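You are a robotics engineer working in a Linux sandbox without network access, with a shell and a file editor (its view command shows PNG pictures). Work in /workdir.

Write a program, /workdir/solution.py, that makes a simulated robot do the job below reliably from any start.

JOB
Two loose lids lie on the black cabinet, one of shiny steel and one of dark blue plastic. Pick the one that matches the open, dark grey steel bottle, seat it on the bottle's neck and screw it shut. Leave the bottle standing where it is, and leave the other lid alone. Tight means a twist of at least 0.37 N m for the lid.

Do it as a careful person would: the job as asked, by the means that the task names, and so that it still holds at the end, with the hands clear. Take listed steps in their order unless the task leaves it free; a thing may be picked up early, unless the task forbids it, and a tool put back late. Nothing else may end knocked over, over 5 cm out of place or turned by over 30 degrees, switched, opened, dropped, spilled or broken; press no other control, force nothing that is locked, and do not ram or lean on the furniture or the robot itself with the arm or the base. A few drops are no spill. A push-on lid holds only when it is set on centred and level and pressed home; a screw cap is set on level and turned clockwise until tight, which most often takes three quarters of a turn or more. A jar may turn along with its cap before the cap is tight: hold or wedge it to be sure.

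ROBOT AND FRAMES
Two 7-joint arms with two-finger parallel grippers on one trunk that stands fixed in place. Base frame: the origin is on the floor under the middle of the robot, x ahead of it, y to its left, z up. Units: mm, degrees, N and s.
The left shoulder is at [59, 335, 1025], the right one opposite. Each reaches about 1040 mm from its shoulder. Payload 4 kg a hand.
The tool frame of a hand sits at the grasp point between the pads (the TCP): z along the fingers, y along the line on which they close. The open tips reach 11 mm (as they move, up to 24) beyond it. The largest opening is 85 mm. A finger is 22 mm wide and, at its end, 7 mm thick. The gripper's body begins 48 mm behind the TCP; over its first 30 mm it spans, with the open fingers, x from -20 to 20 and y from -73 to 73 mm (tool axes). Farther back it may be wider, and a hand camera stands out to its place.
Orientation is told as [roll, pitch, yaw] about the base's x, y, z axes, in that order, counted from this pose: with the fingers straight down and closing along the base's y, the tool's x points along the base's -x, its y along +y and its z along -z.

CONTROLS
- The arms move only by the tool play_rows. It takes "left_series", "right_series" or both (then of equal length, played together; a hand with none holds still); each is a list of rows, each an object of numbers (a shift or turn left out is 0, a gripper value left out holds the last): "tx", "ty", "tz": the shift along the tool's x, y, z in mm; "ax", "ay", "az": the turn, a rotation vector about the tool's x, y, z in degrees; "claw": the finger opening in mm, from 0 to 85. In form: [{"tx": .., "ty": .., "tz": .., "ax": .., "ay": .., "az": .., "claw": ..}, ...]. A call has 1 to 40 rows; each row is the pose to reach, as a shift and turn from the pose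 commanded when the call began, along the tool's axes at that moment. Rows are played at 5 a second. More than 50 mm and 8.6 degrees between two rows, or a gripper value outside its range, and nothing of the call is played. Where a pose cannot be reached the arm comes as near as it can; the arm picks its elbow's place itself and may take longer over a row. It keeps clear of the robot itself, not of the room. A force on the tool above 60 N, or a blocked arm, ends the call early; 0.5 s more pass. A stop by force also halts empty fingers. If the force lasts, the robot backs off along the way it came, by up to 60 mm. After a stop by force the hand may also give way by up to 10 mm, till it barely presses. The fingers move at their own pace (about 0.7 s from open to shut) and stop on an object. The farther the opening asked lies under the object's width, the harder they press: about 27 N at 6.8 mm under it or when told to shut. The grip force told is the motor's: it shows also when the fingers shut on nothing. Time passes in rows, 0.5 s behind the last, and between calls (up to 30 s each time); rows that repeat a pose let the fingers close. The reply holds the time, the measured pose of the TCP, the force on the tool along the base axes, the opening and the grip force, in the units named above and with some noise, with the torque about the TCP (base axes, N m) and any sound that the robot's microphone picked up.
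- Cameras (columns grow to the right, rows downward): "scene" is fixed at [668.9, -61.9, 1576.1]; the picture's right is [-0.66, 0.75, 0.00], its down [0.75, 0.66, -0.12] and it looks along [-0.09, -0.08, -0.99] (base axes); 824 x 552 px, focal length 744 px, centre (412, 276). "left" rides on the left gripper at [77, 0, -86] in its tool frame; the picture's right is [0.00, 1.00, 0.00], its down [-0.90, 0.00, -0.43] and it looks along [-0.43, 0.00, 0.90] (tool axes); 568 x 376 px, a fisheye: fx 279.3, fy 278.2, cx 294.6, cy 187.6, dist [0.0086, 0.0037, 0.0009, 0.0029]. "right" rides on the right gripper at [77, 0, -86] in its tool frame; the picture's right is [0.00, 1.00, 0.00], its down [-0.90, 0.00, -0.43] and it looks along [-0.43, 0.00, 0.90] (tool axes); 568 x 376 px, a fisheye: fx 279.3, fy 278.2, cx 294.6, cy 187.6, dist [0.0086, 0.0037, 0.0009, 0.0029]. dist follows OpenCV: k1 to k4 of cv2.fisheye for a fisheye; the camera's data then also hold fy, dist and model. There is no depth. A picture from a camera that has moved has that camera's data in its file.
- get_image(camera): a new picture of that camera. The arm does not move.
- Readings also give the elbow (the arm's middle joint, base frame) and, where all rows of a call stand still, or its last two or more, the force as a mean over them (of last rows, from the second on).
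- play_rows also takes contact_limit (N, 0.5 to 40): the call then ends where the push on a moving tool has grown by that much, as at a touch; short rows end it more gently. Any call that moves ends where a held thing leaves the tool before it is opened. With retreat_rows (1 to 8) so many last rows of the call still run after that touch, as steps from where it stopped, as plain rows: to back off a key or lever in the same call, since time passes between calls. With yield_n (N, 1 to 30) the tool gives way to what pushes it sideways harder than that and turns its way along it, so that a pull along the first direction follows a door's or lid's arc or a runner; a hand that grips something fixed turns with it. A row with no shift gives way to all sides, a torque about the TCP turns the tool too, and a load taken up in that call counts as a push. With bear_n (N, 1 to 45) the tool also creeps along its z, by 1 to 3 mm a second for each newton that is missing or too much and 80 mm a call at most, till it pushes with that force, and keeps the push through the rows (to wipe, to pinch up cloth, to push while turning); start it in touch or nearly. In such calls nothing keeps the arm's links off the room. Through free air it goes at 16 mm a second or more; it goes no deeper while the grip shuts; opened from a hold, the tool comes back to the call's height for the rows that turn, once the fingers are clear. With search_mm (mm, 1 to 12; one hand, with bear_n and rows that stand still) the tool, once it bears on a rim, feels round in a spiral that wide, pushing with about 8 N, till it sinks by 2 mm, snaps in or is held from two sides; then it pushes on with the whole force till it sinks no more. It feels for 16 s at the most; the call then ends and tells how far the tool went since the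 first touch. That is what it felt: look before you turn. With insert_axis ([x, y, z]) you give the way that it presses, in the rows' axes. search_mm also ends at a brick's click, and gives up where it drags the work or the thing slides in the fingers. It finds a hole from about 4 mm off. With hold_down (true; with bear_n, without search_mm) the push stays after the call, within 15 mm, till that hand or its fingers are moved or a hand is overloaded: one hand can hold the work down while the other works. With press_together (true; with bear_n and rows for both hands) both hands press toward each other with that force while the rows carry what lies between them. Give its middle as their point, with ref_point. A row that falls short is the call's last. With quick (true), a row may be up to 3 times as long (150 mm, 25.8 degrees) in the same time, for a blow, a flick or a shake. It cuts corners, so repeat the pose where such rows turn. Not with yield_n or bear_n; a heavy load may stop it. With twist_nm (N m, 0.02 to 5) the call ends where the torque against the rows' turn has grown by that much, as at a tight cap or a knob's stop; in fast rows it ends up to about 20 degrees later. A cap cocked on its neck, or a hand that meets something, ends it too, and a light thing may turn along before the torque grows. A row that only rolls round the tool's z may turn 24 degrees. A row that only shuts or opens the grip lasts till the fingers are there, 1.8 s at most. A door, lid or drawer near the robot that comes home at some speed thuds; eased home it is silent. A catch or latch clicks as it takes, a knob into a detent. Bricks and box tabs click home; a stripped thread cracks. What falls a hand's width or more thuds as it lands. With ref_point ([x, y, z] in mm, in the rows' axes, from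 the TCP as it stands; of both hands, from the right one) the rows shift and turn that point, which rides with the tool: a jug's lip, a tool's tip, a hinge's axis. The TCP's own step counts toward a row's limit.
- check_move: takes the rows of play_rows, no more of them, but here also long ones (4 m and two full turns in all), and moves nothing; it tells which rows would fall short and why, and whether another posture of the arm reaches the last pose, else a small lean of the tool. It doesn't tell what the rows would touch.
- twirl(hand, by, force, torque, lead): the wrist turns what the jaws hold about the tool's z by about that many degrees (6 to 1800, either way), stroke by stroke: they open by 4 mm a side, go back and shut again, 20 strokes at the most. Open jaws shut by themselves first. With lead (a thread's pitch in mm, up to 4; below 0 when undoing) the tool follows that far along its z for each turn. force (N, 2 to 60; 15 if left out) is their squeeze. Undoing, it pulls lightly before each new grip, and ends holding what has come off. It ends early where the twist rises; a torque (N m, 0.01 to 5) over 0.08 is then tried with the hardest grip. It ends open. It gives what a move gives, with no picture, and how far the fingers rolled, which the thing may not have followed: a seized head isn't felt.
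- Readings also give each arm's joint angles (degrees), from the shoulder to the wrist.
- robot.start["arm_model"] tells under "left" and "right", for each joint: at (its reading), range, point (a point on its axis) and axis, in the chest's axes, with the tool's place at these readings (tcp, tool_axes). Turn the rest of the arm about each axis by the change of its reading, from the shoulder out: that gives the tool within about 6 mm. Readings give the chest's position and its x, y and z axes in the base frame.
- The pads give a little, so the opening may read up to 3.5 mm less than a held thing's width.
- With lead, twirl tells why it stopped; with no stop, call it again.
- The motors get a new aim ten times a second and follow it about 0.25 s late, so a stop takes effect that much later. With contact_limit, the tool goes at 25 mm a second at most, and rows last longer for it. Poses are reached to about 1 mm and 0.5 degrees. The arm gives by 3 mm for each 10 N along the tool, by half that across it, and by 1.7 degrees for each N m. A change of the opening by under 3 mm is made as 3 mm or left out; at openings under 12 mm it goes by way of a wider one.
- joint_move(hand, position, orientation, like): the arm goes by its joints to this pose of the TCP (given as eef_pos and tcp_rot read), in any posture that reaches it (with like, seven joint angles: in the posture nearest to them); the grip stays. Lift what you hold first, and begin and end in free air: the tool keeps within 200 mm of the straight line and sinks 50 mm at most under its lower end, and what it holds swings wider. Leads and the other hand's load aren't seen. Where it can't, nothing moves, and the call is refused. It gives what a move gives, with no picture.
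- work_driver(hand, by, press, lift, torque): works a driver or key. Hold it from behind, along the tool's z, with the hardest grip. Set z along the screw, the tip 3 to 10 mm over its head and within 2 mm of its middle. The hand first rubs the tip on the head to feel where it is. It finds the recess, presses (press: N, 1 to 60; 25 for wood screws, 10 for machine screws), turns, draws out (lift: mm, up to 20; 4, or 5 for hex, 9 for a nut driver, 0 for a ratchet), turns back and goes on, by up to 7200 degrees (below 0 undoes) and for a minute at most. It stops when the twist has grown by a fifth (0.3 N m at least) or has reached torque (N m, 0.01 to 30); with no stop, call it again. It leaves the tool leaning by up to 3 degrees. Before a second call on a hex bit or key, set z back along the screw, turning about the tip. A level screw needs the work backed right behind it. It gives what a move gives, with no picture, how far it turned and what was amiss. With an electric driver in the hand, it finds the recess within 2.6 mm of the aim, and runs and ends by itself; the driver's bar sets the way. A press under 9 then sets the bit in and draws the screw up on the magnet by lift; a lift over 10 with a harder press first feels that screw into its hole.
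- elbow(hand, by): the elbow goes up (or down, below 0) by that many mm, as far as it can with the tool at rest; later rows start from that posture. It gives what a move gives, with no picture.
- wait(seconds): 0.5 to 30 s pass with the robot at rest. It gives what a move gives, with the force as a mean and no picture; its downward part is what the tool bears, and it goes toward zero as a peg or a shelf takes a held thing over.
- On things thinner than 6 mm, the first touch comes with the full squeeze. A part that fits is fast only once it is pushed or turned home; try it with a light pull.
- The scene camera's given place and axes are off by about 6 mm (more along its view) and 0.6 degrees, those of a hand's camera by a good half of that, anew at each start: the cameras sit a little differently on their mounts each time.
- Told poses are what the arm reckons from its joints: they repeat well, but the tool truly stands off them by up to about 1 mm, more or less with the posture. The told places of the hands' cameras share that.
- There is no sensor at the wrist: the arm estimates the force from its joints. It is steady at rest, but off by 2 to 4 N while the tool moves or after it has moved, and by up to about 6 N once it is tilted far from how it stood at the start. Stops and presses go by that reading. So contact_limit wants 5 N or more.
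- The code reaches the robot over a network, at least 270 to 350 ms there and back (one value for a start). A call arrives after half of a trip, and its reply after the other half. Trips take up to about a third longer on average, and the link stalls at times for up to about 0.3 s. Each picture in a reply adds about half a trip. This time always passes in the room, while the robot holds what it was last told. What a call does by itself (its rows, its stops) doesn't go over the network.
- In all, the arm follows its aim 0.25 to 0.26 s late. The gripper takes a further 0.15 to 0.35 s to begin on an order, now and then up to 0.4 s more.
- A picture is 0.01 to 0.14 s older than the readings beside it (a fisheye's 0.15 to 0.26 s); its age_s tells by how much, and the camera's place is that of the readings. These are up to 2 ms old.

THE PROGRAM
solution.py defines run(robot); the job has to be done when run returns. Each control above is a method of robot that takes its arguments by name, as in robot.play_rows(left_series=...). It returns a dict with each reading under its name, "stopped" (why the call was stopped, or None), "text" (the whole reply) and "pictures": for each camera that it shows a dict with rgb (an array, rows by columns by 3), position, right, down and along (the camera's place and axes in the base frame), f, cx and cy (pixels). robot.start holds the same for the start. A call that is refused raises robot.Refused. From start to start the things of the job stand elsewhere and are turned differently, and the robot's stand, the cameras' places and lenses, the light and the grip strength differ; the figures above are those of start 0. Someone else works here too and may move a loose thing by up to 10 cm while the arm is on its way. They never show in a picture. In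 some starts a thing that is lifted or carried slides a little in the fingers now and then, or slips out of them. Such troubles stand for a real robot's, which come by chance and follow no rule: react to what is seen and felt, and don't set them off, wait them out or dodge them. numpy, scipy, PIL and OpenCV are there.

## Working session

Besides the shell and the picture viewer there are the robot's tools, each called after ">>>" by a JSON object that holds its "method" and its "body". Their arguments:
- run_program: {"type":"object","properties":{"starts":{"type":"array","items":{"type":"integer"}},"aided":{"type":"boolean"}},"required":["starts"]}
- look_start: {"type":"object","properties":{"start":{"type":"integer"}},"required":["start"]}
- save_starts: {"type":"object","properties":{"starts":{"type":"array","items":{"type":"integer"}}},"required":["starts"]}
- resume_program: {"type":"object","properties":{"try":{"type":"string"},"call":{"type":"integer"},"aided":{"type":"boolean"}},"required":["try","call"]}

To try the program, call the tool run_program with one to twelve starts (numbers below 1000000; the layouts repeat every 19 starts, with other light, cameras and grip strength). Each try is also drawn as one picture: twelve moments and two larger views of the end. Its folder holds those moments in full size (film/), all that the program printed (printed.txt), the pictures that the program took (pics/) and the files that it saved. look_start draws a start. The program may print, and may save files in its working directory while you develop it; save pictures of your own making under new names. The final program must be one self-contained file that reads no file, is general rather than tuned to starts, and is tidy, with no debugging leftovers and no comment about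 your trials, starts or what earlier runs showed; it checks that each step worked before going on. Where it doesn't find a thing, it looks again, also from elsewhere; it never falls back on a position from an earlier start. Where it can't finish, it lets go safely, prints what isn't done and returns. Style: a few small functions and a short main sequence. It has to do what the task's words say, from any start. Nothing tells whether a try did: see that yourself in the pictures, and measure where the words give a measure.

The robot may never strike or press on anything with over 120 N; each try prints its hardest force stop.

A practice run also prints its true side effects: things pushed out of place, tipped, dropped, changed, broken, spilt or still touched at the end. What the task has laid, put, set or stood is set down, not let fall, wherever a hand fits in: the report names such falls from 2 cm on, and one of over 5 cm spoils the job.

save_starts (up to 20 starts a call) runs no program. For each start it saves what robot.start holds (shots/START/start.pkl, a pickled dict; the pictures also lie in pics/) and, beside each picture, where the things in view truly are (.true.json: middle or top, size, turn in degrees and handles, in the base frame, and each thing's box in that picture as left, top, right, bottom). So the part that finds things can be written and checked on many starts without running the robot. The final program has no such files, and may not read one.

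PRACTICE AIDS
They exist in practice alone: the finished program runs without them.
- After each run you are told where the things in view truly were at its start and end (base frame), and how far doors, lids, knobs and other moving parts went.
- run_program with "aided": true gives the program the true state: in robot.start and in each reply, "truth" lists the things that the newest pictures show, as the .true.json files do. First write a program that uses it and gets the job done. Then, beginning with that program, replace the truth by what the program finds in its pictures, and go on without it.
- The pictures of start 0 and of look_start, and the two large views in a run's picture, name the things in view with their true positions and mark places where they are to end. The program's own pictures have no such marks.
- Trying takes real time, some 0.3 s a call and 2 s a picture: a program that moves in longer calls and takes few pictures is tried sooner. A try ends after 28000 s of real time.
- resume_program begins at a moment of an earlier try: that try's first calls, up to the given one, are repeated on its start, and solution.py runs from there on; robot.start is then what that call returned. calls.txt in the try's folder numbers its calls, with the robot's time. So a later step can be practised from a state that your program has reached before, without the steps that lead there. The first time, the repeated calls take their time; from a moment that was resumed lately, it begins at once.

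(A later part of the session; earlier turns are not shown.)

>>> {"method": "run_program", "body": {"starts": [1,9,11,12], "aided": true}}

```text
start 1: the program ran to its end; ended at 32 s after 33 calls; force stops 0; side effects: none; picture: runs/008_start1/film.png
truly, at the start (base frame, mm): steel bottle middle [760.0, -177.0, 701.0], turned -141.0 degrees; filament printer power switch middle [520.0, -449.0, 741.0], turned to -0.0 degrees (shut 0.0, open 36.0); filament printer home button middle [498.0, -483.0, 737.0], slid to -0.0 (shut 0.0, open 2.0); print head middle [716.0, -573.0, 990.0], slid to 0.0 (shut 0.0, open 240.0); printer second feed tube middle [636.0, -615.0, 1096.0]; filament printer load button middle [476.0, -505.0, 737.0], slid to -0.0 (shut 0.0, open 2.0); filament printer unload button middle [454.0, -527.0, 737.0], slid to -0.0 (shut 0.0, open 2.0); leather camera bag flap middle [598.0, 223.0, 784.0], turned to 41.8 degrees (shut 0.0, open 120.0); filament printer file button middle [432.0, -549.0, 737.0], slid to -0.0 (shut 0.0, open 2.0); build plate middle [548.0, -618.0, 784.0], turned -135.0 degrees; heated bed middle [555.0, -625.0, 777.0], slid to 0.0 (shut 0.0, open 170.0); filament printer print button middle [410.0, -571.0, 737.0], slid to -0.0 (shut 0.0, open 2.0); filament printer stop button middle [388.0, -593.0, 737.0], slid to -0.0 (shut 0.0, open 2.0); printer gantry middle [627.0, -735.0, 993.0], slid to 0.1 (shut 0.0, open 139.0); spray bottle trigger middle [869.0, -296.0, 800.0], turned to -0.0 degrees (shut 0.0, open 20.0); filament printer middle [594.0, -685.0, 1007.0], turned -135.0 degrees
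truly, at the end (base frame, mm): steel bottle middle [760.0, -177.0, 701.0], turned -141.0 degrees; filament printer power switch middle [520.0, -449.0, 741.0], turned to -0.0 degrees (shut 0.0, open 36.0); filament printer home button middle [498.0, -483.0, 737.0], slid to -0.0 (shut 0.0, open 2.0); filament printer load button middle [476.0, -505.0, 737.0], slid to -0.0 (shut 0.0, open 2.0); print head middle [716.0, -573.0, 990.0], slid to 0.0 (shut 0.0, open 240.0); printer second feed tube middle [636.0, -615.0, 1096.0]; filament printer unload button middle [454.0, -527.0, 737.0], slid to -0.0 (shut 0.0, open 2.0); filament printer file button middle [432.0, -549.0, 737.0], slid to -0.0 (shut 0.0, open 2.0); build plate middle [548.0, -618.0, 784.0], turned -135.0 degrees; filament printer print button middle [410.0, -571.0, 737.0], slid to -0.0 (shut 0.0, open 2.0); heated bed middle [555.0, -625.0, 777.0], slid to 0.0 (shut 0.0, open 170.0); filament printer stop button middle [388.0, -593.0, 737.0], slid to -0.0 (shut 0.0, open 2.0); leather camera bag flap middle [598.0, 223.0, 784.0], turned to 41.8 degrees (shut 0.0, open 120.0); top c piano key middle [374.0, 624.0, 803.0], turned to -0.0 degrees (shut 0.0, open 3.0); upper b piano key middle [354.0, 636.0, 803.0], turned to -0.0 degrees (shut 0.0, open 3.0); printer gantry middle [627.0, -735.0, 993.0], slid to 0.1 (shut 0.0, open 139.0)
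truly, parts that move: filament printer power switch turns from 0 (shut) to 36 (open) degrees: -0 at the start, -0 to -0 on the way, -0 at the end; filament printer home button slides from 0 (shut) to 2 (open) mm: -0 at the start, -0 to -0 on the way, -0 at the end; print head slides from 0 (shut) to 240 (open) mm: 0 at the start, 0 to 0 on the way, 0 at the end; filament printer load button slides from 0 (shut) to 2 (open) mm: -0 at the start, -0 to -0 on the way, -0 at the end; filament printer unload button slides from 0 (shut) to 2 (open) mm: -0 at the start, -0 to -0 on the way, -0 at the end; leather camera bag flap turns from 0 (shut) to 120 (open) degrees: 41.8 at the start, 41.8 to 41.8 on the way, 41.8 at the end; filament printer file button slides from 0 (shut) to 2 (open) mm: -0 at the start, -0 to -0 on the way, -0 at the end; heated bed slides from 0 (shut) to 170 (open) mm: 0 at the start, 0 to 0 on the way, 0 at the end
] r[2.0, 0.1, -60.0] F[-0.1, -0.5, 0.3] T[0.02, -0.13, 0.15] g85.3 q[37, 70, 120, 92, -68, 117, -175] | F[-0.3, -0.2, 0.8] T[0.21, -0.07, 0.06] ['right hand out of reach, approached as far as the arm can: row 1 (row 1: joint 6, 7 at its end (1 is at the shoulder); short by 26.0 mm and 7.0 degrees)']
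   look survey [('steel bottle', [760.0, -177.0, 701.0], -141.0, 0, [580.0, 823.0])]
  25.1 r go       p[511.1, -351.6, 994.1] r[2.2, -0.4, -60.5] F[0.4, -0.3, 1.0] T[0.02, -0.03, 0.1] g85.3 q[38, 70, 120, 92, -68, 117, -175] | F[-0.3, -0.3, 0.8] T[0.2, -0.08, 0.07] ['right hand out of reach, approached as far as the arm can: row 1 (row 1: joint 6, 7 at its end (1 is at the shoulder); short by 17.0 mm and 8.0 degrees)']
   look neck [('steel bottle', [760.0, -177.0, 701.0], -141.0, 0, [580.0, 823.0])]
  26.7 r go       p[510.8, -352.2, 992.9] r[2.5, -0.1, -60.8] F[-0.1, -0.8, 1.2] T[0.18, 0.06, 0.02] g85.3 q[38, 70, 120, 93, -68, 117, -176] | F[-0.3, -0.3, 0.8] T[0.21, -0.08, 0.06] ['right hand out of reach, approached as far as the arm can: row 1 (row 1: joint 6, 7 at its end (1 is at the shoulder); short by 20.0 mm and 8.0 degrees)']
   look neck [('steel bottle', [760.0, -177.0, 701.0], -141.0, 0, [580.0, 823.0])]
  28.2 r go       p[510.6, -352.2, 991.6] r[2.4, -0.1, -60.8] F[0.3, -1.1, 0.5] T[0.28, 0.06, 0.05] g85.3 q[38, 70, 120, 93, -68, 117, -175] | F[-0.4, -0.2, 0.9] T[0.18, -0.08, 0.06] ['right hand out of reach, approached as far as the arm can: row 1 (row 1: joint 6, 7 at its end (1 is at the shoulder); short by 27.0 mm and 7.0 degrees)']
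   look neck [('steel bottle', [760.0, -177.0, 701.0], -141.0, 0, [580.0, 823.0])]
  29.7 r go       p[510.5, -352.1, 990.9] r[2.8, 0.2, -61.3] F[-0.2, 1.1, 0.5] T[-0.3, -0.09, 0.14] g85.3 q[38, 70, 120, 93, -69, 117, -176] | F[-0.3, -0.2, 0.9] T[0.19, -0.07, 0.06] ['right hand out of reach, approached as far as the arm can: row 1 (row 1: joint 6, 7 at its end (1 is at the shoulder); short by 16.0 mm and 7.0 degrees)']
   look neck [('steel bottle', [760.0, -177.0, 701.0], -141.0, 0, [580.0, 823.0])]
  31.3 r go       p[509.9, -351.8, 990.1] r[2.8, 0.2, -61.3] F[0.2, 0.1, -0.5] T[-0.06, -0.09, 0.1] g85.3 q[38, 70, 120, 94, -69, 117, -176] | F[-0.4, -0.2, 0.9] T[0.18, -0.09, 0.06] ['right hand out of reach, approached as far as the arm can: row 1 (row 1: joint 6, 7 at its end (1 is at the shoulder); short by 28.0 mm and 8.0 degrees)']
   look lid [('steel bottle', [760.0, -177.0, 701.0], -141.0, 0, [580.0, 823.0])]

start 9: the program ran to its end; ended at 32 s after 33 calls; force stops 0; side effects: none; picture: runs/008_start9/film.png
truly, at the start (base frame, mm): steel bottle middle [668.0, -49.0, 701.0], turned 157.0 degrees; leather camera bag flap middle [633.0, 258.0, 784.0], turned to 41.8 degrees (shut 0.0, open 120.0); filament printer power switch middle [555.0, -413.0, 741.0], turned to -0.0 degrees (shut 0.0, open 36.0); leather camera bag middle [633.0, 258.0, 655.0], turned -43.0 degrees; filament printer home button middle [533.0, -448.0, 737.0], slid to -0.0 (shut 0.0, open 2.0); filament printer load button middle [511.0, -470.0, 737.0], slid to -0.0 (shut 0.0, open 2.0); camera bag strap middle [560.0, 189.0, 604.0]; lid middle [827.0, 205.0, 741.0], turned -45.0 degrees; filament printer unload button middle [490.0, -492.0, 737.0],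 slid to -0.0 (shut 0.0, open 2.0); print head middle [751.0, -537.0, 990.0], slid to 0.0 (shut 0.0, open 240.0); printer second feed tube middle [671.0, -580.0, 1096.0]; filament printer file button middle [468.0, -514.0, 737.0], slid to -0.0 (shut 0.0, open 2.0); printer feed tube middle [682.0, -583.0, 1125.0]; filament printer print button middle [446.0, -536.0, 737.0], slid to -0.0 (shut 0.0, open 2.0)
truly, at the end (base frame, mm): steel bottle middle [668.0, -49.0, 701.0], turned 157.0 degrees; leather camera bag flap middle [633.0, 258.0, 784.0], turned to 41.8 degrees (shut 0.0, open 120.0); filament printer power switch middle [555.0, -413.0, 741.0], turned to -0.0 degrees (shut 0.0, open 36.0); filament printer load button middle [511.0, -470.0, 737.0], slid to -0.0 (shut 0.0, open 2.0); filament printer unload button middle [490.0, -492.0, 737.0], slid to -0.0 (shut 0.0, open 2.0); filament printer home button middle [533.0, -448.0, 737.0], slid to -0.0 (shut 0.0, open 2.0); filament printer file button middle [468.0, -514.0, 737.0], slid to -0.0 (shut 0.0, open 2.0); leather camera bag middle [633.0, 258.0, 655.0], turned -43.0 degrees; printer second feed tube middle [671.0, -580.0, 1096.0]; filament printer print button middle [446.0, -536.0, 737.0], slid to -0.0 (shut 0.0, open 2.0); camera bag strap middle [560.0, 189.0, 604.0]; filament printer stop button middle [424.0, -558.0, 737.0], slid to -0.0 (shut 0.0, open 2.0); printer feed tube middle [682.0, -583.0, 1125.0]; lid middle [827.0, 205.0, 741.0], turned -45.0 degrees; printer print head cable middle [704.0, -594.0, 1130.0]; build plate middle [583.0, -583.0, 784.0], turned -135.0 degrees
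truly, parts that move: leather camera bag flap turns from 0 (shut) to 120 (open) degrees: 41.8 at the start, 41.8 to 41.8 on the way, 41.8 at the end; filament printer power switch turns from 0 (shut) to 36 (open) degrees: -0 at the start, -0 to -0 on the way, -0 at the end; filament printer home button slides from 0 (shut) to 2 (open) mm: -0 at the start, -0 to -0 on the way, -0 at the end; filament printer load button slides from 0 (shut) to 2 (open) mm: -0 at the start, -0 to -0 on the way, -0 at the end; filament printer unload button slides from 0 (shut) to 2 (open) mm: -0 at the start, -0 to -0 on the way, -0 at the end; print head slides from 0 (shut) to 240 (open) mm: 0 at the start, 0 to 0 on the way, 0 at the end; filament printer file button slides from 0 (shut) to 2 (open) mm: -0 at the start, -0 to -0 on the way, -0 at the end; filament printer print button slides from 0 (shut) to 2 (open) mm: -0 at the start, -0 to -0 on the way, -0 at the end
[498.1, 188.6, 993.0] r[2.0, -0.2, -73.7] F[0.2, 1.2, -0.4] T[-0.04, 0.15, -0.03] g84.9 q[-17, 73, -118, 88, 74, 117, 175] | F[-0.3, 2.3, 1.1] T[-0.25, 0.12, -0.04] ['left hand out of reach, approached as far as the arm can: row 1 (row 1: joint 6, 7 at its end (1 is at the shoulder); short by 17.0 mm and 7.0 degrees)']
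   look survey [('steel bottle', [668.0, -49.0, 701.0], 157.0, 0, [580.0, 823.0])]
  24.8 l go       p[498.4, 188.8, 991.9] r[2.0, -0.2, -74.1] F[-0.2, 0.4, -0.2] T[0.02, 0.05, 0.03] g84.9 q[-17, 73, -118, 88, 74, 117, 176] | F[-0.3, 2.6, 1.2] T[-0.3, 0.12, -0.04] ['left hand out of reach, approached as far as the arm can: row 1 (row 1: joint 6, 7 at its end (1 is at the shoulder); short by 12.0 mm and 8.0 degrees)']
   look neck [('steel bottle', [668.0, -49.0, 701.0], 157.0, 0, [580.0, 823.0])]
  26.3 l go       p[497.3, 187.5, 992.2] r[2.5, -0.4, -74.6] F[-0.5, -0.7, 0.2] T[-0.02, 0.13, 0.02] g84.9 q[-17, 73, -118, 88, 74, 117, 176] | F[-0.5, 2.3, 1.1] T[-0.25, 0.11, -0.04] ['left hand out of reach, approached as far as the arm can: row 1 (row 1: joint 6, 7 at its end (1 is at the shoulder); short by 14.0 mm and 7.0 degrees)']
   look neck [('steel bottle', [668.0, -49.0, 701.0], 157.0, 0, [580.0, 823.0])]
  27.8 l go       p[496.9, 185.6, 990.7] r[2.7, 0.0, -74.7] F[0.2, 1.2, 0.2] T[-0.28, 0.22, 0.03] g84.9 q[-16, 73, -118, 88, 75, 118, 175] | F[-0.3, 2.4, 1.0] T[-0.27, 0.13, -0.04] ['left hand out of reach, approached as far as the arm can: row 1 (row 1: joint 6, 7 at its end (1 is at the shoulder); short by 19.0 mm and 7.0 degrees)']
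   look neck [('steel bottle', [668.0, -49.0, 701.0], 157.0, 0, [580.0, 823.0])]
  29.3 l go       p[496.5, 184.8, 990.0] r[2.7, 0.0, -75.2] F[-0.4, 1.0, 0.0] T[-0.18, 0.1, -0.11] g84.9 q[-16, 74, -118, 89, 75, 117, 175] | F[-0.4, 2.4, 1.1] T[-0.27, 0.11, -0.04] ['left hand out of reach, approached as far as the arm can: row 1 (row 1: joint 6, 7 at its end (1 is at the shoulder); short by 11.0 mm and 7.0 degrees)']
   look neck [('steel bottle', [668.0, -49.0, 701.0], 157.0, 0, [580.0, 823.0])]
  30.9 l go       p[496.1, 183.8, 988.9] r[2.7, 0.0, -75.2] F[0.2, 1.0, -0.9] T[-0.19, 0.13, -0.11] g84.9 q[-16, 74, -118, 89, 75, 117, 175] | F[-0.4, 2.5, 0.9] T[-0.28, 0.11, -0.04] ['left hand out of reach, approached as far as the arm can: row 1 (row 1: joint 6, 7 at its end (1 is at the shoulder); short by 19.0 mm and 7.0 degrees)']
   look lid [('steel bottle', [668.0, -49.0, 701.0], 157.0, 0, [580.0, 823.0])]

start 11: the program ran to its end; ended at 32 s after 33 calls; force stops 0; side effects: none; picture: runs/008_start11/film.png
truly, at the start (base frame, mm): steel bottle middle [777.0, 130.0, 701.0], turned 166.0 degrees; leather camera bag flap middle [633.0, 258.0, 784.0], turned to 41.8 degrees (shut 0.0, open 120.0); filament printer power switch middle [555.0, -413.0, 741.0], turned to -0.0 degrees (shut 0.0, open 36.0); filament printer home button middle [533.0, -448.0, 737.0], slid to -0.0 (shut 0.0, open 2.0); leather camera bag middle [633.0, 258.0, 655.0], turned -43.0 degrees; filament printer load button middle [511.0, -470.0, 737.0], slid to -0.0 (shut 0.0, open 2.0); camera bag strap middle [560.0, 189.0, 604.0]; filament printer unload button middle [490.0, -492.0, 737.0], slid to -0.0 (shut 0.0, open 2.0); print head middle [751.0, -537.0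, 990.0], slid to -0.0 (shut 0.0, open 240.0); printer second feed tube middle [671.0, -580.0, 1096.0]; lid middle [827.0, 205.0, 741.0], turned -45.0 degrees; filament printer file button middle [468.0, -514.0, 737.0], slid to -0.0 (shut 0.0, open 2.0); earbud middle [574.0, 614.0, 779.0], turned -73.0 degrees; printer feed tube middle [682.0, -583.0, 1125.0]
truly, at the end (base frame, mm): steel bottle middle [777.0, 130.0, 701.0], turned 166.0 degrees; leather camera bag flap middle [633.0, 258.0, 784.0], turned to 41.8 degrees (shut 0.0, open 120.0); filament printer power switch middle [555.0, -413.0, 741.0], turned to -0.0 degrees (shut 0.0, open 36.0); filament printer load button middle [511.0, -470.0, 737.0], slid to -0.0 (shut 0.0, open 2.0); filament printer unload button middle [490.0, -492.0, 737.0], slid to -0.0 (shut 0.0, open 2.0); filament printer home button middle [533.0, -448.0, 737.0], slid to -0.0 (shut 0.0, open 2.0); filament printer file button middle [468.0, -514.0, 737.0], slid to -0.0 (shut 0.0, open 2.0); printer second feed tube middle [671.0, -580.0, 1096.0]; filament printer print button middle [446.0, -536.0, 737.0], slid to -0.0 (shut 0.0, open 2.0); leather camera bag middle [633.0, 258.0, 655.0], turned -43.0 degrees; filament printer stop button middle [424.0, -558.0, 737.0], slid to -0.0 (shut 0.0, open 2.0); printer feed tube middle [682.0, -583.0, 1125.0]; camera bag strap middle [560.0, 189.0, 604.0]; printer print head cable middle [704.0, -594.0, 1130.0]; build plate middle [583.0, -583.0, 784.0], turned -135.0 degrees; print head middle [751.0, -537.0, 990.0], slid to -0.0 (shut 0.0, open 240.0)
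truly, parts that move: leather camera bag flap turns from 0 (shut) to 120 (open) degrees: 41.8 at the start, 41.8 to 41.8 on the way, 41.8 at the end; filament printer power switch turns from 0 (shut) to 36 (open) degrees: -0 at the start, -0 to -0 on the way, -0 at the end; filament printer home button slides from 0 (shut) to 2 (open) mm: -0 at the start, -0 to -0 on the way, -0 at the end; filament printer load button slides from 0 (shut) to 2 (open) mm: -0 at the start, -0 to -0 on the way, -0 at the end; filament printer unload button slides from 0 (shut) to 2 (open) mm: -0 at the start, -0 to -0 on the way, -0 at the end; print head slides from 0 (shut) to 240 (open) mm: -0 at the start, -0 to -0 on the way, -0 at the end; filament printer file button slides from 0 (shut) to 2 (open) mm: -0 at the start, -0 to -0 on the way, -0 at the end; filament printer print button slides from 0 (shut) to 2 (open) mm: -0 at the start, -0 to -0 on the way, -0 at the end
p[478.3, 238.6, 1003.1] r[1.8, 0.2, -72.6] F[1.7, 0.7, -0.5] T[-0.02, 0.48, -0.03] g85.2 q[-24, 71, -119, 92, 70, 117, 175] | F[0.2, 1.6, -0.2] T[-0.27, 0.02, -0.12] ['left hand out of reach, approached as far as the arm can: row 1 (row 1: joint 6, 7 at its end (1 is at the shoulder); short by 19.0 mm and 7.0 degrees)']
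   look survey [('steel bottle', [777.0, 130.0, 701.0], 166.0, 0, [580.0, 823.0])]
  24.8 l go       p[478.1, 238.2, 1002.1] r[2.0, -0.3, -73.2] F[0.1, 0.6, 0.6] T[-0.01, 0.15, -0.01] g85.2 q[-25, 72, -120, 93, 70, 117, 176] | F[0.1, 1.5, -0.3] T[-0.26, 0.0, -0.12] ['left hand out of reach, approached as far as the arm can: row 1 (row 1: joint 6, 7 at its end (1 is at the shoulder); short by 14.0 mm and 8.0 degrees)']
   look neck [('steel bottle', [777.0, 130.0, 701.0], 166.0, 0, [580.0, 823.0])]
  26.4 l go       p[477.4, 237.6, 1001.0] r[2.1, -0.2, -73.1] F[0.4, 1.8, 1.2] T[-0.2, 0.2, -0.09] g85.2 q[-24, 72, -120, 93, 70, 117, 175] | F[0.3, 1.7, 0.0] T[-0.29, 0.04, -0.12] ['left hand out of reach, approached as far as the arm can: row 1 (row 1: joint 6, 7 at its end (1 is at the shoulder); short by 17.0 mm and 7.0 degrees)']
   look neck [('steel bottle', [777.0, 130.0, 701.0], 166.0, 0, [580.0, 823.0])]
  28.0 l go       p[478.1, 236.8, 1000.2] r[2.5, 0.0, -73.7] F[0.3, 2.3, 0.9] T[-0.27, 0.23, -0.01] g85.2 q[-24, 72, -119, 93, 70, 117, 176] | F[0.2, 1.5, -0.1] T[-0.25, 0.02, -0.12] ['left hand out of reach, approached as far as the arm can: row 1 (row 1: joint 6, 7 at its end (1 is at the shoulder); short by 23.0 mm and 7.0 degrees)']
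   look neck [('steel bottle', [777.0, 130.0, 701.0], 166.0, 0, [580.0, 823.0])]
  29.5 l go       p[478.0, 235.4, 999.2] r[2.5, 0.1, -73.7] F[-0.2, 2.5, 0.1] T[-0.24, 0.13, -0.05] g85.2 q[-24, 72, -120, 93, 71, 117, 175] | F[0.2, 1.9, -0.4] T[-0.32, 0.04, -0.11] ['left hand out of reach, approached as far as the arm can: row 1 (row 1: joint 6, 7 at its end (1 is at the shoulder); short by 14.0 mm and 7.0 degrees)']
   look neck [('steel bottle', [777.0, 130.0, 701.0], 166.0, 0, [580.0, 823.0])]
  31.0 l go       p[477.8, 231.9, 997.8] r[2.9, 0.3, -74.7] F[-0.4, 1.0, 0.6] T[-0.07, 0.16, 0.0] g85.2 q[-23, 72, -120, 94, 71, 117, 176] | F[0.4, 1.9, -0.3] T[-0.32, 0.06, -0.11] ['left hand out of reach, approached as far as the arm can: row 1 (row 1: joint 6, 7 at its end (1 is at the shoulder); short by 23.0 mm and 7.0 degrees)']
   look lid [('steel bottle', [777.0, 130.0, 701.0], 166.0, 0, [580.0, 823.0])]

start 12: the program ran to its end; ended at 32 s after 33 calls; force stops 0; side effects: none; picture: runs/008_start12/film.png
truly, at the start (base frame, mm): steel bottle middle [651.0, 91.0, 701.0], turned 122.0 degrees; leather camera bag flap middle [562.0, 258.0, 784.0], turned to 41.8 degrees (shut 0.0, open 120.0); lid middle [757.0, 205.0, 741.0], turned -45.0 degrees; leather camera bag middle [562.0, 258.0, 655.0], turned -43.0 degrees; earbud middle [503.0, 614.0, 779.0], turned -73.0 degrees; air conditioner louver middle [910.0, 315.0, 1055.0], slid to 0.0 (shut 0.0, open 30.0); earbud middle [475.0, 641.0, 779.0], turned -59.0 degrees; filament printer power switch middle [484.0, -413.0, 741.0], turned to -0.0 degrees (shut 0.0, open 36.0); camera bag strap middle [489.0, 189.0, 604.0]; rubbing alcohol bottle middle [757.0, 205.0, 663.0],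 turned -45.0 degrees; filament printer home button middle [463.0, -448.0, 737.0], slid to -0.0 (shut 0.0, open 2.0); top c piano key middle [338.0, 659.0, 803.0], turned to -0.0 degrees (shut 0.0, open 3.0); filament printer load button middle [441.0, -470.0, 737.0], slid to -0.0 (shut 0.0, open 2.0); printer second feed tube middle [600.0, -580.0, 1096.0]
truly, at the end (base frame, mm): steel bottle middle [651.0, 91.0, 701.0], turned 122.0 degrees; leather camera bag flap middle [562.0, 258.0, 784.0], turned to 41.8 degrees (shut 0.0, open 120.0); printer second feed tube middle [600.0, -580.0, 1096.0]; lid middle [757.0, 205.0, 741.0], turned -45.0 degrees; printer feed tube middle [611.0, -583.0, 1125.0]; leather camera bag middle [562.0, 258.0, 655.0], turned -43.0 degrees; filament printer power switch middle [484.0, -413.0, 741.0], turned to -0.0 degrees (shut 0.0, open 36.0); filament printer home button middle [463.0, -448.0, 737.0], slid to -0.0 (shut 0.0, open 2.0); filament printer load button middle [441.0, -470.0, 737.0], slid to -0.0 (shut 0.0, open 2.0); filament printer unload button middle [419.0, -492.0, 737.0], slid to -0.0 (shut 0.0, open 2.0); printer print head cable middle [633.0, -594.0, 1130.0]; print head middle [680.0, -537.0, 990.0], slid to 0.0 (shut 0.0, open 240.0); filament printer file button middle [397.0, -514.0, 737.0], slid to -0.0 (shut 0.0, open 2.0); filament printer print button middle [375.0, -536.0, 737.0], slid to -0.0 (shut 0.0, open 2.0); earbud middle [503.0, 614.0, 779.0], turned -73.0 degrees; filament printer stop button middle [353.0, -558.0, 737.0], slid to -0.0 (shut 0.0, open 2.0)
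truly, parts that move: leather camera bag flap turns from 0 (shut) to 120 (open) degrees: 41.8 at the start, 41.8 to 41.8 on the way, 41.8 at the end; air conditioner louver slides from 0 (shut) to 30 (open) mm: 0 at the start, 0 to 0 on the way, 0 at the end; filament printer power switch turns from 0 (shut) to 36 (open) degrees: -0 at the start, -0 to -0 on the way, -0 at the end; filament printer home button slides from 0 (shut) to 2 (open) mm: -0 at the start, -0 to -0 on the way, -0 at the end; top c piano key turns from 0 (shut) to 3 (open) degrees: -0 at the start, -0 to -0 on the way, -0 at the end; filament printer load button slides from 0 (shut) to 2 (open) mm: -0 at the start, -0 to -0 on the way, -0 at the end; filament printer unload button slides from 0 (shut) to 2 (open) mm: -0 at the start, -0 to -0 on the way, -0 at the end; print head slides from 0 (shut) to 240 (open) mm: 0 at the start, 0 to 0 on the way, 0 at the end
.3 l go       p[530.1, 299.8, 987.2] r[2.4, 0.1, -58.5] F[2.2, 1.7, 0.7] T[-0.31, 0.38, 0.21] g85.1 q[-30, 73, -117, 86, 76, 117, 176] | F[-2.1, 0.9, 1.2] T[-0.01, -0.33, 0.01] ['left hand out of reach, approached as far as the arm can: row 1 (row 1: joint 6, 7 at its end (1 is at the shoulder); short by 16.0 mm and 7.0 degrees)']
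   look survey [('steel bottle', [651.0, 91.0, 701.0], 122.0, 0, [580.0, 823.0])]
  24.8 l go       p[530.4, 298.2, 987.4] r[2.4, 0.1, -59.0] F[0.7, 1.1, 0.1] T[-0.31, 0.16, 0.07] g85.1 q[-30, 74, -117, 86, 76, 118, 176] | F[-2.1, 0.9, 1.3] T[-0.02, -0.32, 0.03] ['left hand out of reach, approached as far as the arm can: row 1 (row 1: joint 6, 7 at its end (1 is at the shoulder); short by 9.0 mm and 7.0 degrees)']
   look neck [('steel bottle', [651.0, 91.0, 701.0], 122.0, 0, [580.0, 823.0])]
  26.4 l go       p[529.5, 297.4, 986.5] r[3.0, 0.1, -59.0] F[1.4, 2.8, 0.9] T[-0.53, 0.22, 0.05] g85.1 q[-30, 74, -117, 87, 77, 117, 175] | F[-2.0, 1.0, 1.2] T[-0.05, -0.3, 0.04] ['left hand out of reach, approached as far as the arm can: row 1 (row 1: joint 6, 7 at its end (1 is at the shoulder); short by 11.0 mm and 7.0 degrees)']
   look neck [('steel bottle', [651.0, 91.0, 701.0], 122.0, 0, [580.0, 823.0])]
  28.0 l go       p[529.3, 295.9, 985.9] r[2.9, 0.1, -59.5] F[1.6, 3.0, 2.3] T[-0.42, 0.27, -0.03] g85.1 q[-30, 74, -117, 87, 77, 117, 175] | F[-2.1, 0.8, 1.3] T[-0.02, -0.32, 0.04] ['left hand out of reach, approached as far as the arm can: row 1 (row 1: joint 6, 7 at its end (1 is at the shoulder); short by 17.0 mm and 8.0 degrees)']
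   look neck [('steel bottle', [651.0, 91.0, 701.0], 122.0, 0, [580.0, 823.0])]
  29.5 l go       p[528.7, 295.2, 985.4] r[3.4, 0.2, -60.0] F[1.5, 2.3, 1.9] T[-0.22, 0.39, -0.09] g85.1 q[-29, 74, -117, 88, 77, 117, 176] | F[-2.2, 0.8, 1.3] T[-0.03, -0.32, 0.02] ['left hand out of reach, approached as far as the arm can: row 1 (row 1: joint 6, 7 at its end (1 is at the shoulder); short by 10.0 mm and 8.0 degrees)']
   look neck [('steel bottle', [651.0, 91.0, 701.0], 122.0, 0, [580.0, 823.0])]
  31.1 l go       p[526.1, 285.5, 982.2] r[4.0, 0.4, -62.0] F[2.3, 1.4, 0.1] T[-0.23, 0.38, -0.06] g85.1 q[-28, 74, -118, 89, 77, 118, 175] | F[-2.0, 1.1, 0.5] T[-0.08, -0.31, 0.04] ['left hand out of reach, approached as far as the arm can: row 1 (row 1: joint 6, 7 at its end (1 is at the shoulder); short by 16.0 mm and 6.0 degrees)']
   look lid [('steel bottle', [651.0, 91.0, 701.0], 122.0, 0, [580.0, 823.0])]
```

```bash
cd /workdir; ls; ls dev runs; cat dev/common.py dev/exp_base.py; echo ------; cat solution.py | tail -70
```

```text
dev
pics
runs
shots
solution.py
start0
dev:
cam.py
common.py
det.py
exp_base.py
kin.py
lay.py
m0.png
m1.png
m2.png
mont.py
room.py
t1.py
z.png

runs:
002_start0
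003_start0
004_start0
005_start0
006_start0
007_start0
008_start1
008_start11
008_start12
008_start9
import numpy as np, pickle
from scipy.spatial.transform import Rotation as Rot
R0 = np.diag([-1.0, 1.0, -1.0])
def pose(r, hand):
    return np.array(r[hand + "_eef_pos"], float), Rot.from_euler("xyz", r[hand + "_tcp_rot"], degrees=True).as_matrix() @ R0
def rpy(R): return Rot.from_matrix(R @ R0.T).as_euler("xyz", degrees=True).tolist()
def aim(az, lean, cam_up=True):
    a, l = np.radians([az, lean])
    z = np.array([np.cos(a) * np.sin(l), np.sin(a) * np.sin(l), -np.cos(l)])
    x = np.array([np.cos(a) * np.cos(l), np.sin(a) * np.cos(l), np.sin(l)]) * (1 if cam_up else -1)
    return np.column_stack([x, np.cross(z, x), z])
def rows_to(p0, Ra, p1, Rb, step=40, turn=8, **kw):
    d = Ra.T @ (np.asarray(p1) - p0); w = Rot.from_matrix(Ra.T @ Rb).as_rotvec(degrees=True)
    n = int(max(1, np.ceil(np.linalg.norm(d) / step), np.ceil(np.linalg.norm(w) / turn)))
    return [dict(zip(("tx", "ty", "tz", "ax", "ay", "az"), map(float, np.r_[d, w] * k / n)), **kw) for k in range(1, n + 1)]
def brief(r):
    return {k: v for k, v in r.items() if k not in ("pictures", "text", "truth", "arm_model")}
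LOG = []
DOWN = np.array([0, 0, -1.0])
KEYS = ("tx", "ty", "tz", "ax", "ay", "az")
class Hand:
    def __init__(s, robot, name, state):
        s.robot, s.name, s.state = robot, name, state
        s.cmd = None
    def get(s, k): return np.array(s.state[s.name + '_' + k])
    def pose(s): return pose(s.state, s.name)
    def play(s, rows, tag='', **o):
        r = s.robot.play_rows(**{s.name + '_series': rows}, **o)
        s.state.update({k: v for k, v in r.items() if k != 'pictures'})
        s.tell(tag, r)
        return r
    def tell(s, tag, r):
        other = 'left' if s.name == 'right' else 'right'
        std = ('time', 'left_', 'right_', 'chest', 'right joints', 'left joints')
        extra = [l for l in r['text'].split('\n') if not l.startswith(std)]
        print(f"{r['time']:6.1f} {s.name[0]} {tag:8s} p{r[s.name+'_eef_pos']} r{r[s.name+'_tcp_rot']} F{r[s.name+'_wrist_force']} T{r[s.name+'_torque']} g{r[s.name+'_finger_gap']} q{[round(a) for a in r[s.name+'_joint angles']]} | F{r[other+'_wrist_force']} T{r[other+'_torque']}", extra or '')
    def go(s, p, R=None, step=40, turn=8, tag='go', claw=None, **o):
        p0, Ra = s.pose()
        rows = rows_to(p0, Ra, p, Ra if R is None else R, step, turn, **({} if claw is None else dict(claw=claw)))
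        return s.play(rows, tag, **o)
    def grip(s, claw): return s.play([dict(claw=claw)], 'grip')
    def wait(s, t=0.6):
        r = s.robot.wait(seconds=t); s.state.update({k: v for k, v in r.items() if k != 'pictures'}); s.tell('wait', r); return r
    def look(s, tag=''):
        q = s.robot.get_image(camera=s.name)
        LOG.append((tag, s.name, brief(s.state), q['pictures'][s.name], q.get('truth')))
        tr = [t for t in q.get('truth', []) if t['name'] == 'steel bottle' or t.get('size') == [38, 38, 28]]
        print('   look', tag, [(t['name'], t['centre'], t['yaw'], t['tilt'], t['foot_top_z']) for t in tr])
        return {t['name']: t for t in tr}
    def swing(s, axis_xy, deg, per=8.0, tag='swing', **o):
        p, R = s.pose()
        n = int(np.ceil(abs(deg) / per))
        w = R.T @ DOWN * deg
        ref = R.T @ (np.r_[axis_xy, p[2]] - p)
        rows = [dict(zip(KEYS[3:], map(float, w * k / n))) for k in range(1, n + 1)]
        return s.play(rows, tag, ref_point=ref.tolist(), **o)
def unit(az): return np.array([np.cos(np.radians(az)), np.sin(np.radians(az))])

def path(s, poses, tag='path', claw=None, **o):
    p0, Ra = s.cmd or s.pose()
    rows = []
    pa, Rb = p0, Ra
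    for p, R in poses:
        w = Rot.from_matrix(Rb.T @ R).as_rotvec()
        n = int(max(1, np.ceil(np.linalg.norm(p - pa) / 30), np.ceil(np.degrees(np.linalg.norm(w)) / 8.3)))
        for k in range(1, n + 1):
            pk, Rk = pa + (p - pa) * k / n, Rb @ Rot.from_rotvec(w * k / n).as_matrix()
            rows.append(dict(zip(KEYS, map(float, np.r_[Ra.T @ (pk - p0), Rot.from_matrix(Ra.T @ Rk).as_rotvec(degrees=True)]))))
        pa, Rb = p, R
    r = s.play(rows, tag, **o)
    s.cmd = s.pose() if r['stopped'] else poses[-1]
    return r
def at(c, az, lean):
    R = aim(az, lean); return c - 18 * R[:, 2], R
def arc(c, a0, a1, lean, drop=0, per=7):
    n = int(np.ceil(abs(a1 - a0) / per))
    return [at(c + DOWN * drop * k / n, a0 + (a1 - a0) * k / n, lean) for k in range(1, n + 1)]
------
def at(c, az, lean):
    R = aim(az, lean); return c - 18 * R[:, 2], R
def arc(c, a0, a1, lean, drop=0, per=7):
    n = int(np.ceil(abs(a1 - a0) / per))
    return [at(c + DOWN * drop * k / n, a0 + (a1 - a0) * k / n, lean) for k in range(1, n + 1)]
import numpy as np, cv2
def project(pic, P):
    d = np.asarray(P, float) - pic["position"]
    x, y, z = d @ pic["right"], d @ pic["down"], d @ pic["along"]
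    if pic.get("model") == "fisheye":
        r = np.hypot(x, y) + 1e-9
        t = np.arctan2(r, z)
        s = t * np.polyval([*pic["dist"][::-1], 1], t * t) / r
    else:
        s = 1 / np.maximum(z, 1e-6)
    return np.stack([pic["cx"] + pic["f"] * x * s, pic["cy"] + pic.get("fy", pic["f"]) * y * s], -1)
def sample(pic, P, img=None):
    uv = project(pic, P).astype(np.float32)
    return cv2.remap(pic["rgb"] if img is None else img, uv[..., 0], uv[..., 1], cv2.INTER_CUBIC)
def plan(pic, z, x0, x1, y0, y1, res):
    X, Y = np.meshgrid(np.arange(x1, x0, -res), np.arange(y1, y0, -res), indexing='ij')
    return sample(pic, np.stack([X, Y, np.full(X.shape, z)], -1))
from scipy import ndimage
def shade(pic, points):
    """Log brightness of the picture at these points of the base frame; NaN outside the picture."""
    uv = project(pic, points).astype(np.float32)
    grey = np.log(pic["rgb"].min(2).astype(np.float32) + 15)
    return cv2.remap(grey, uv[..., 0], uv[..., 1], cv2.INTER_LINEAR, borderValue=np.nan)
def spots(pic, z, bright, dark, centre=(720, -20), span=320, n=4, q=25):
    g = np.arange(-span, span + 1.0)
    X, Y = np.meshgrid(centre[0] + g, centre[1] + g, indexing="ij")
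    plan = shade(pic, np.dstack([X, Y, np.full_like(X, z)]))
    def at(r, a): return np.roll(plan, (-round(r * np.cos(a)), -round(r * np.sin(a))), (0, 1))
    A = np.linspace(0, 2 * np.pi, 20, endpoint=False)
    con = np.nan_to_num([bright(lambda r: at(r, a)) - dark(lambda r: at(r, a)) for a in A], nan=-1)
    score = cv2.GaussianBlur(np.sort(con, 0)[1:8].mean(0), (0, 0), 1.0)
    pk = np.argwhere(score == ndimage.maximum_filter(score, 31))
    pk = sorted(pk, key=lambda i: -score[tuple(i)])[:n]
    return [(round(float(score[tuple(i)]), 2), int(X[tuple(i)]), int(Y[tuple(i)])) for i in pk]
mn, mx = np.minimum.reduce, np.maximum.reduce
def lids(pic, **k): return spots(pic, 608, lambda s: mn([s(0), s(8), s(15)]), lambda s: mx([s(23), s(26)]), **k)
def necks(pic, **k): return spots(pic, 823, lambda s: mx([s(14), s(15), s(16)]), lambda s: mx([s(0), s(5), s(10)]), **k)
CAM = np.array([77, 0, -86.])
def run(robot):
    try: main(robot)
    finally: pickle.dump(LOG, open('log.pkl', 'wb'))
def main(robot):
    st = dict(robot.start)
    pic = st['pictures']['scene']
    LOG.append(('scene', 'scene', brief(st), pic, st['truth']))
    b = np.array(necks(pic, centre=(720, -20), span=260)[0][1:], float); l = np.array(lids(pic, span=260)[0][1:], float)
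    sn, hn = ('right', 'left') if b[1] < -80 else ('left', 'right')
    S, H = Hand(robot, sn, st), Hand(robot, hn, st)
    side = 1 if sn == 'left' else -1
    H.go([380, -side * 340, 1060], claw=0); H.wait(); print('GRIP', st[hn + '_gripper_force'])
    p, R = S.pose()
    S.go(p, aim(90, 0), claw=0); S.wait(); print('GRIP', st[sn + '_gripper_force'])
    S.go(p + [30, 0, 0], aim(0, 15), claw=85)
    M = (b + l) / 2
    for dx, lean, ys in ((-140, 28, (1, 0, -1)), (-50, 18, (-1, 0, 1)), (40, 8, (1, 0, -1))):
        for k in ys:
            dy = 90 * k * side
            R = aim(-side * 15, lean if dx < 0 else 14)
            S.go(np.r_[M + (dx, dy + side * 30), 1080] - R @ CAM, R); S.look('survey')
    own = np.degrees(np.arctan2(b[1] - side * 335, b[0] - 59))
    for da, back, h in ((-35, 30, 170), (0, 30, 170), (35, 30, 170), (0, 90, 170)):
        R = aim(own + da, 30)
        S.go(np.r_[b - back * unit(own + da), 823 + h] - R @ CAM, R); S.look('neck')
    R = aim(20, 30)
    S.go(np.r_[l - 40 * unit(20), 990] - R @ CAM, R); S.look('lid')
```

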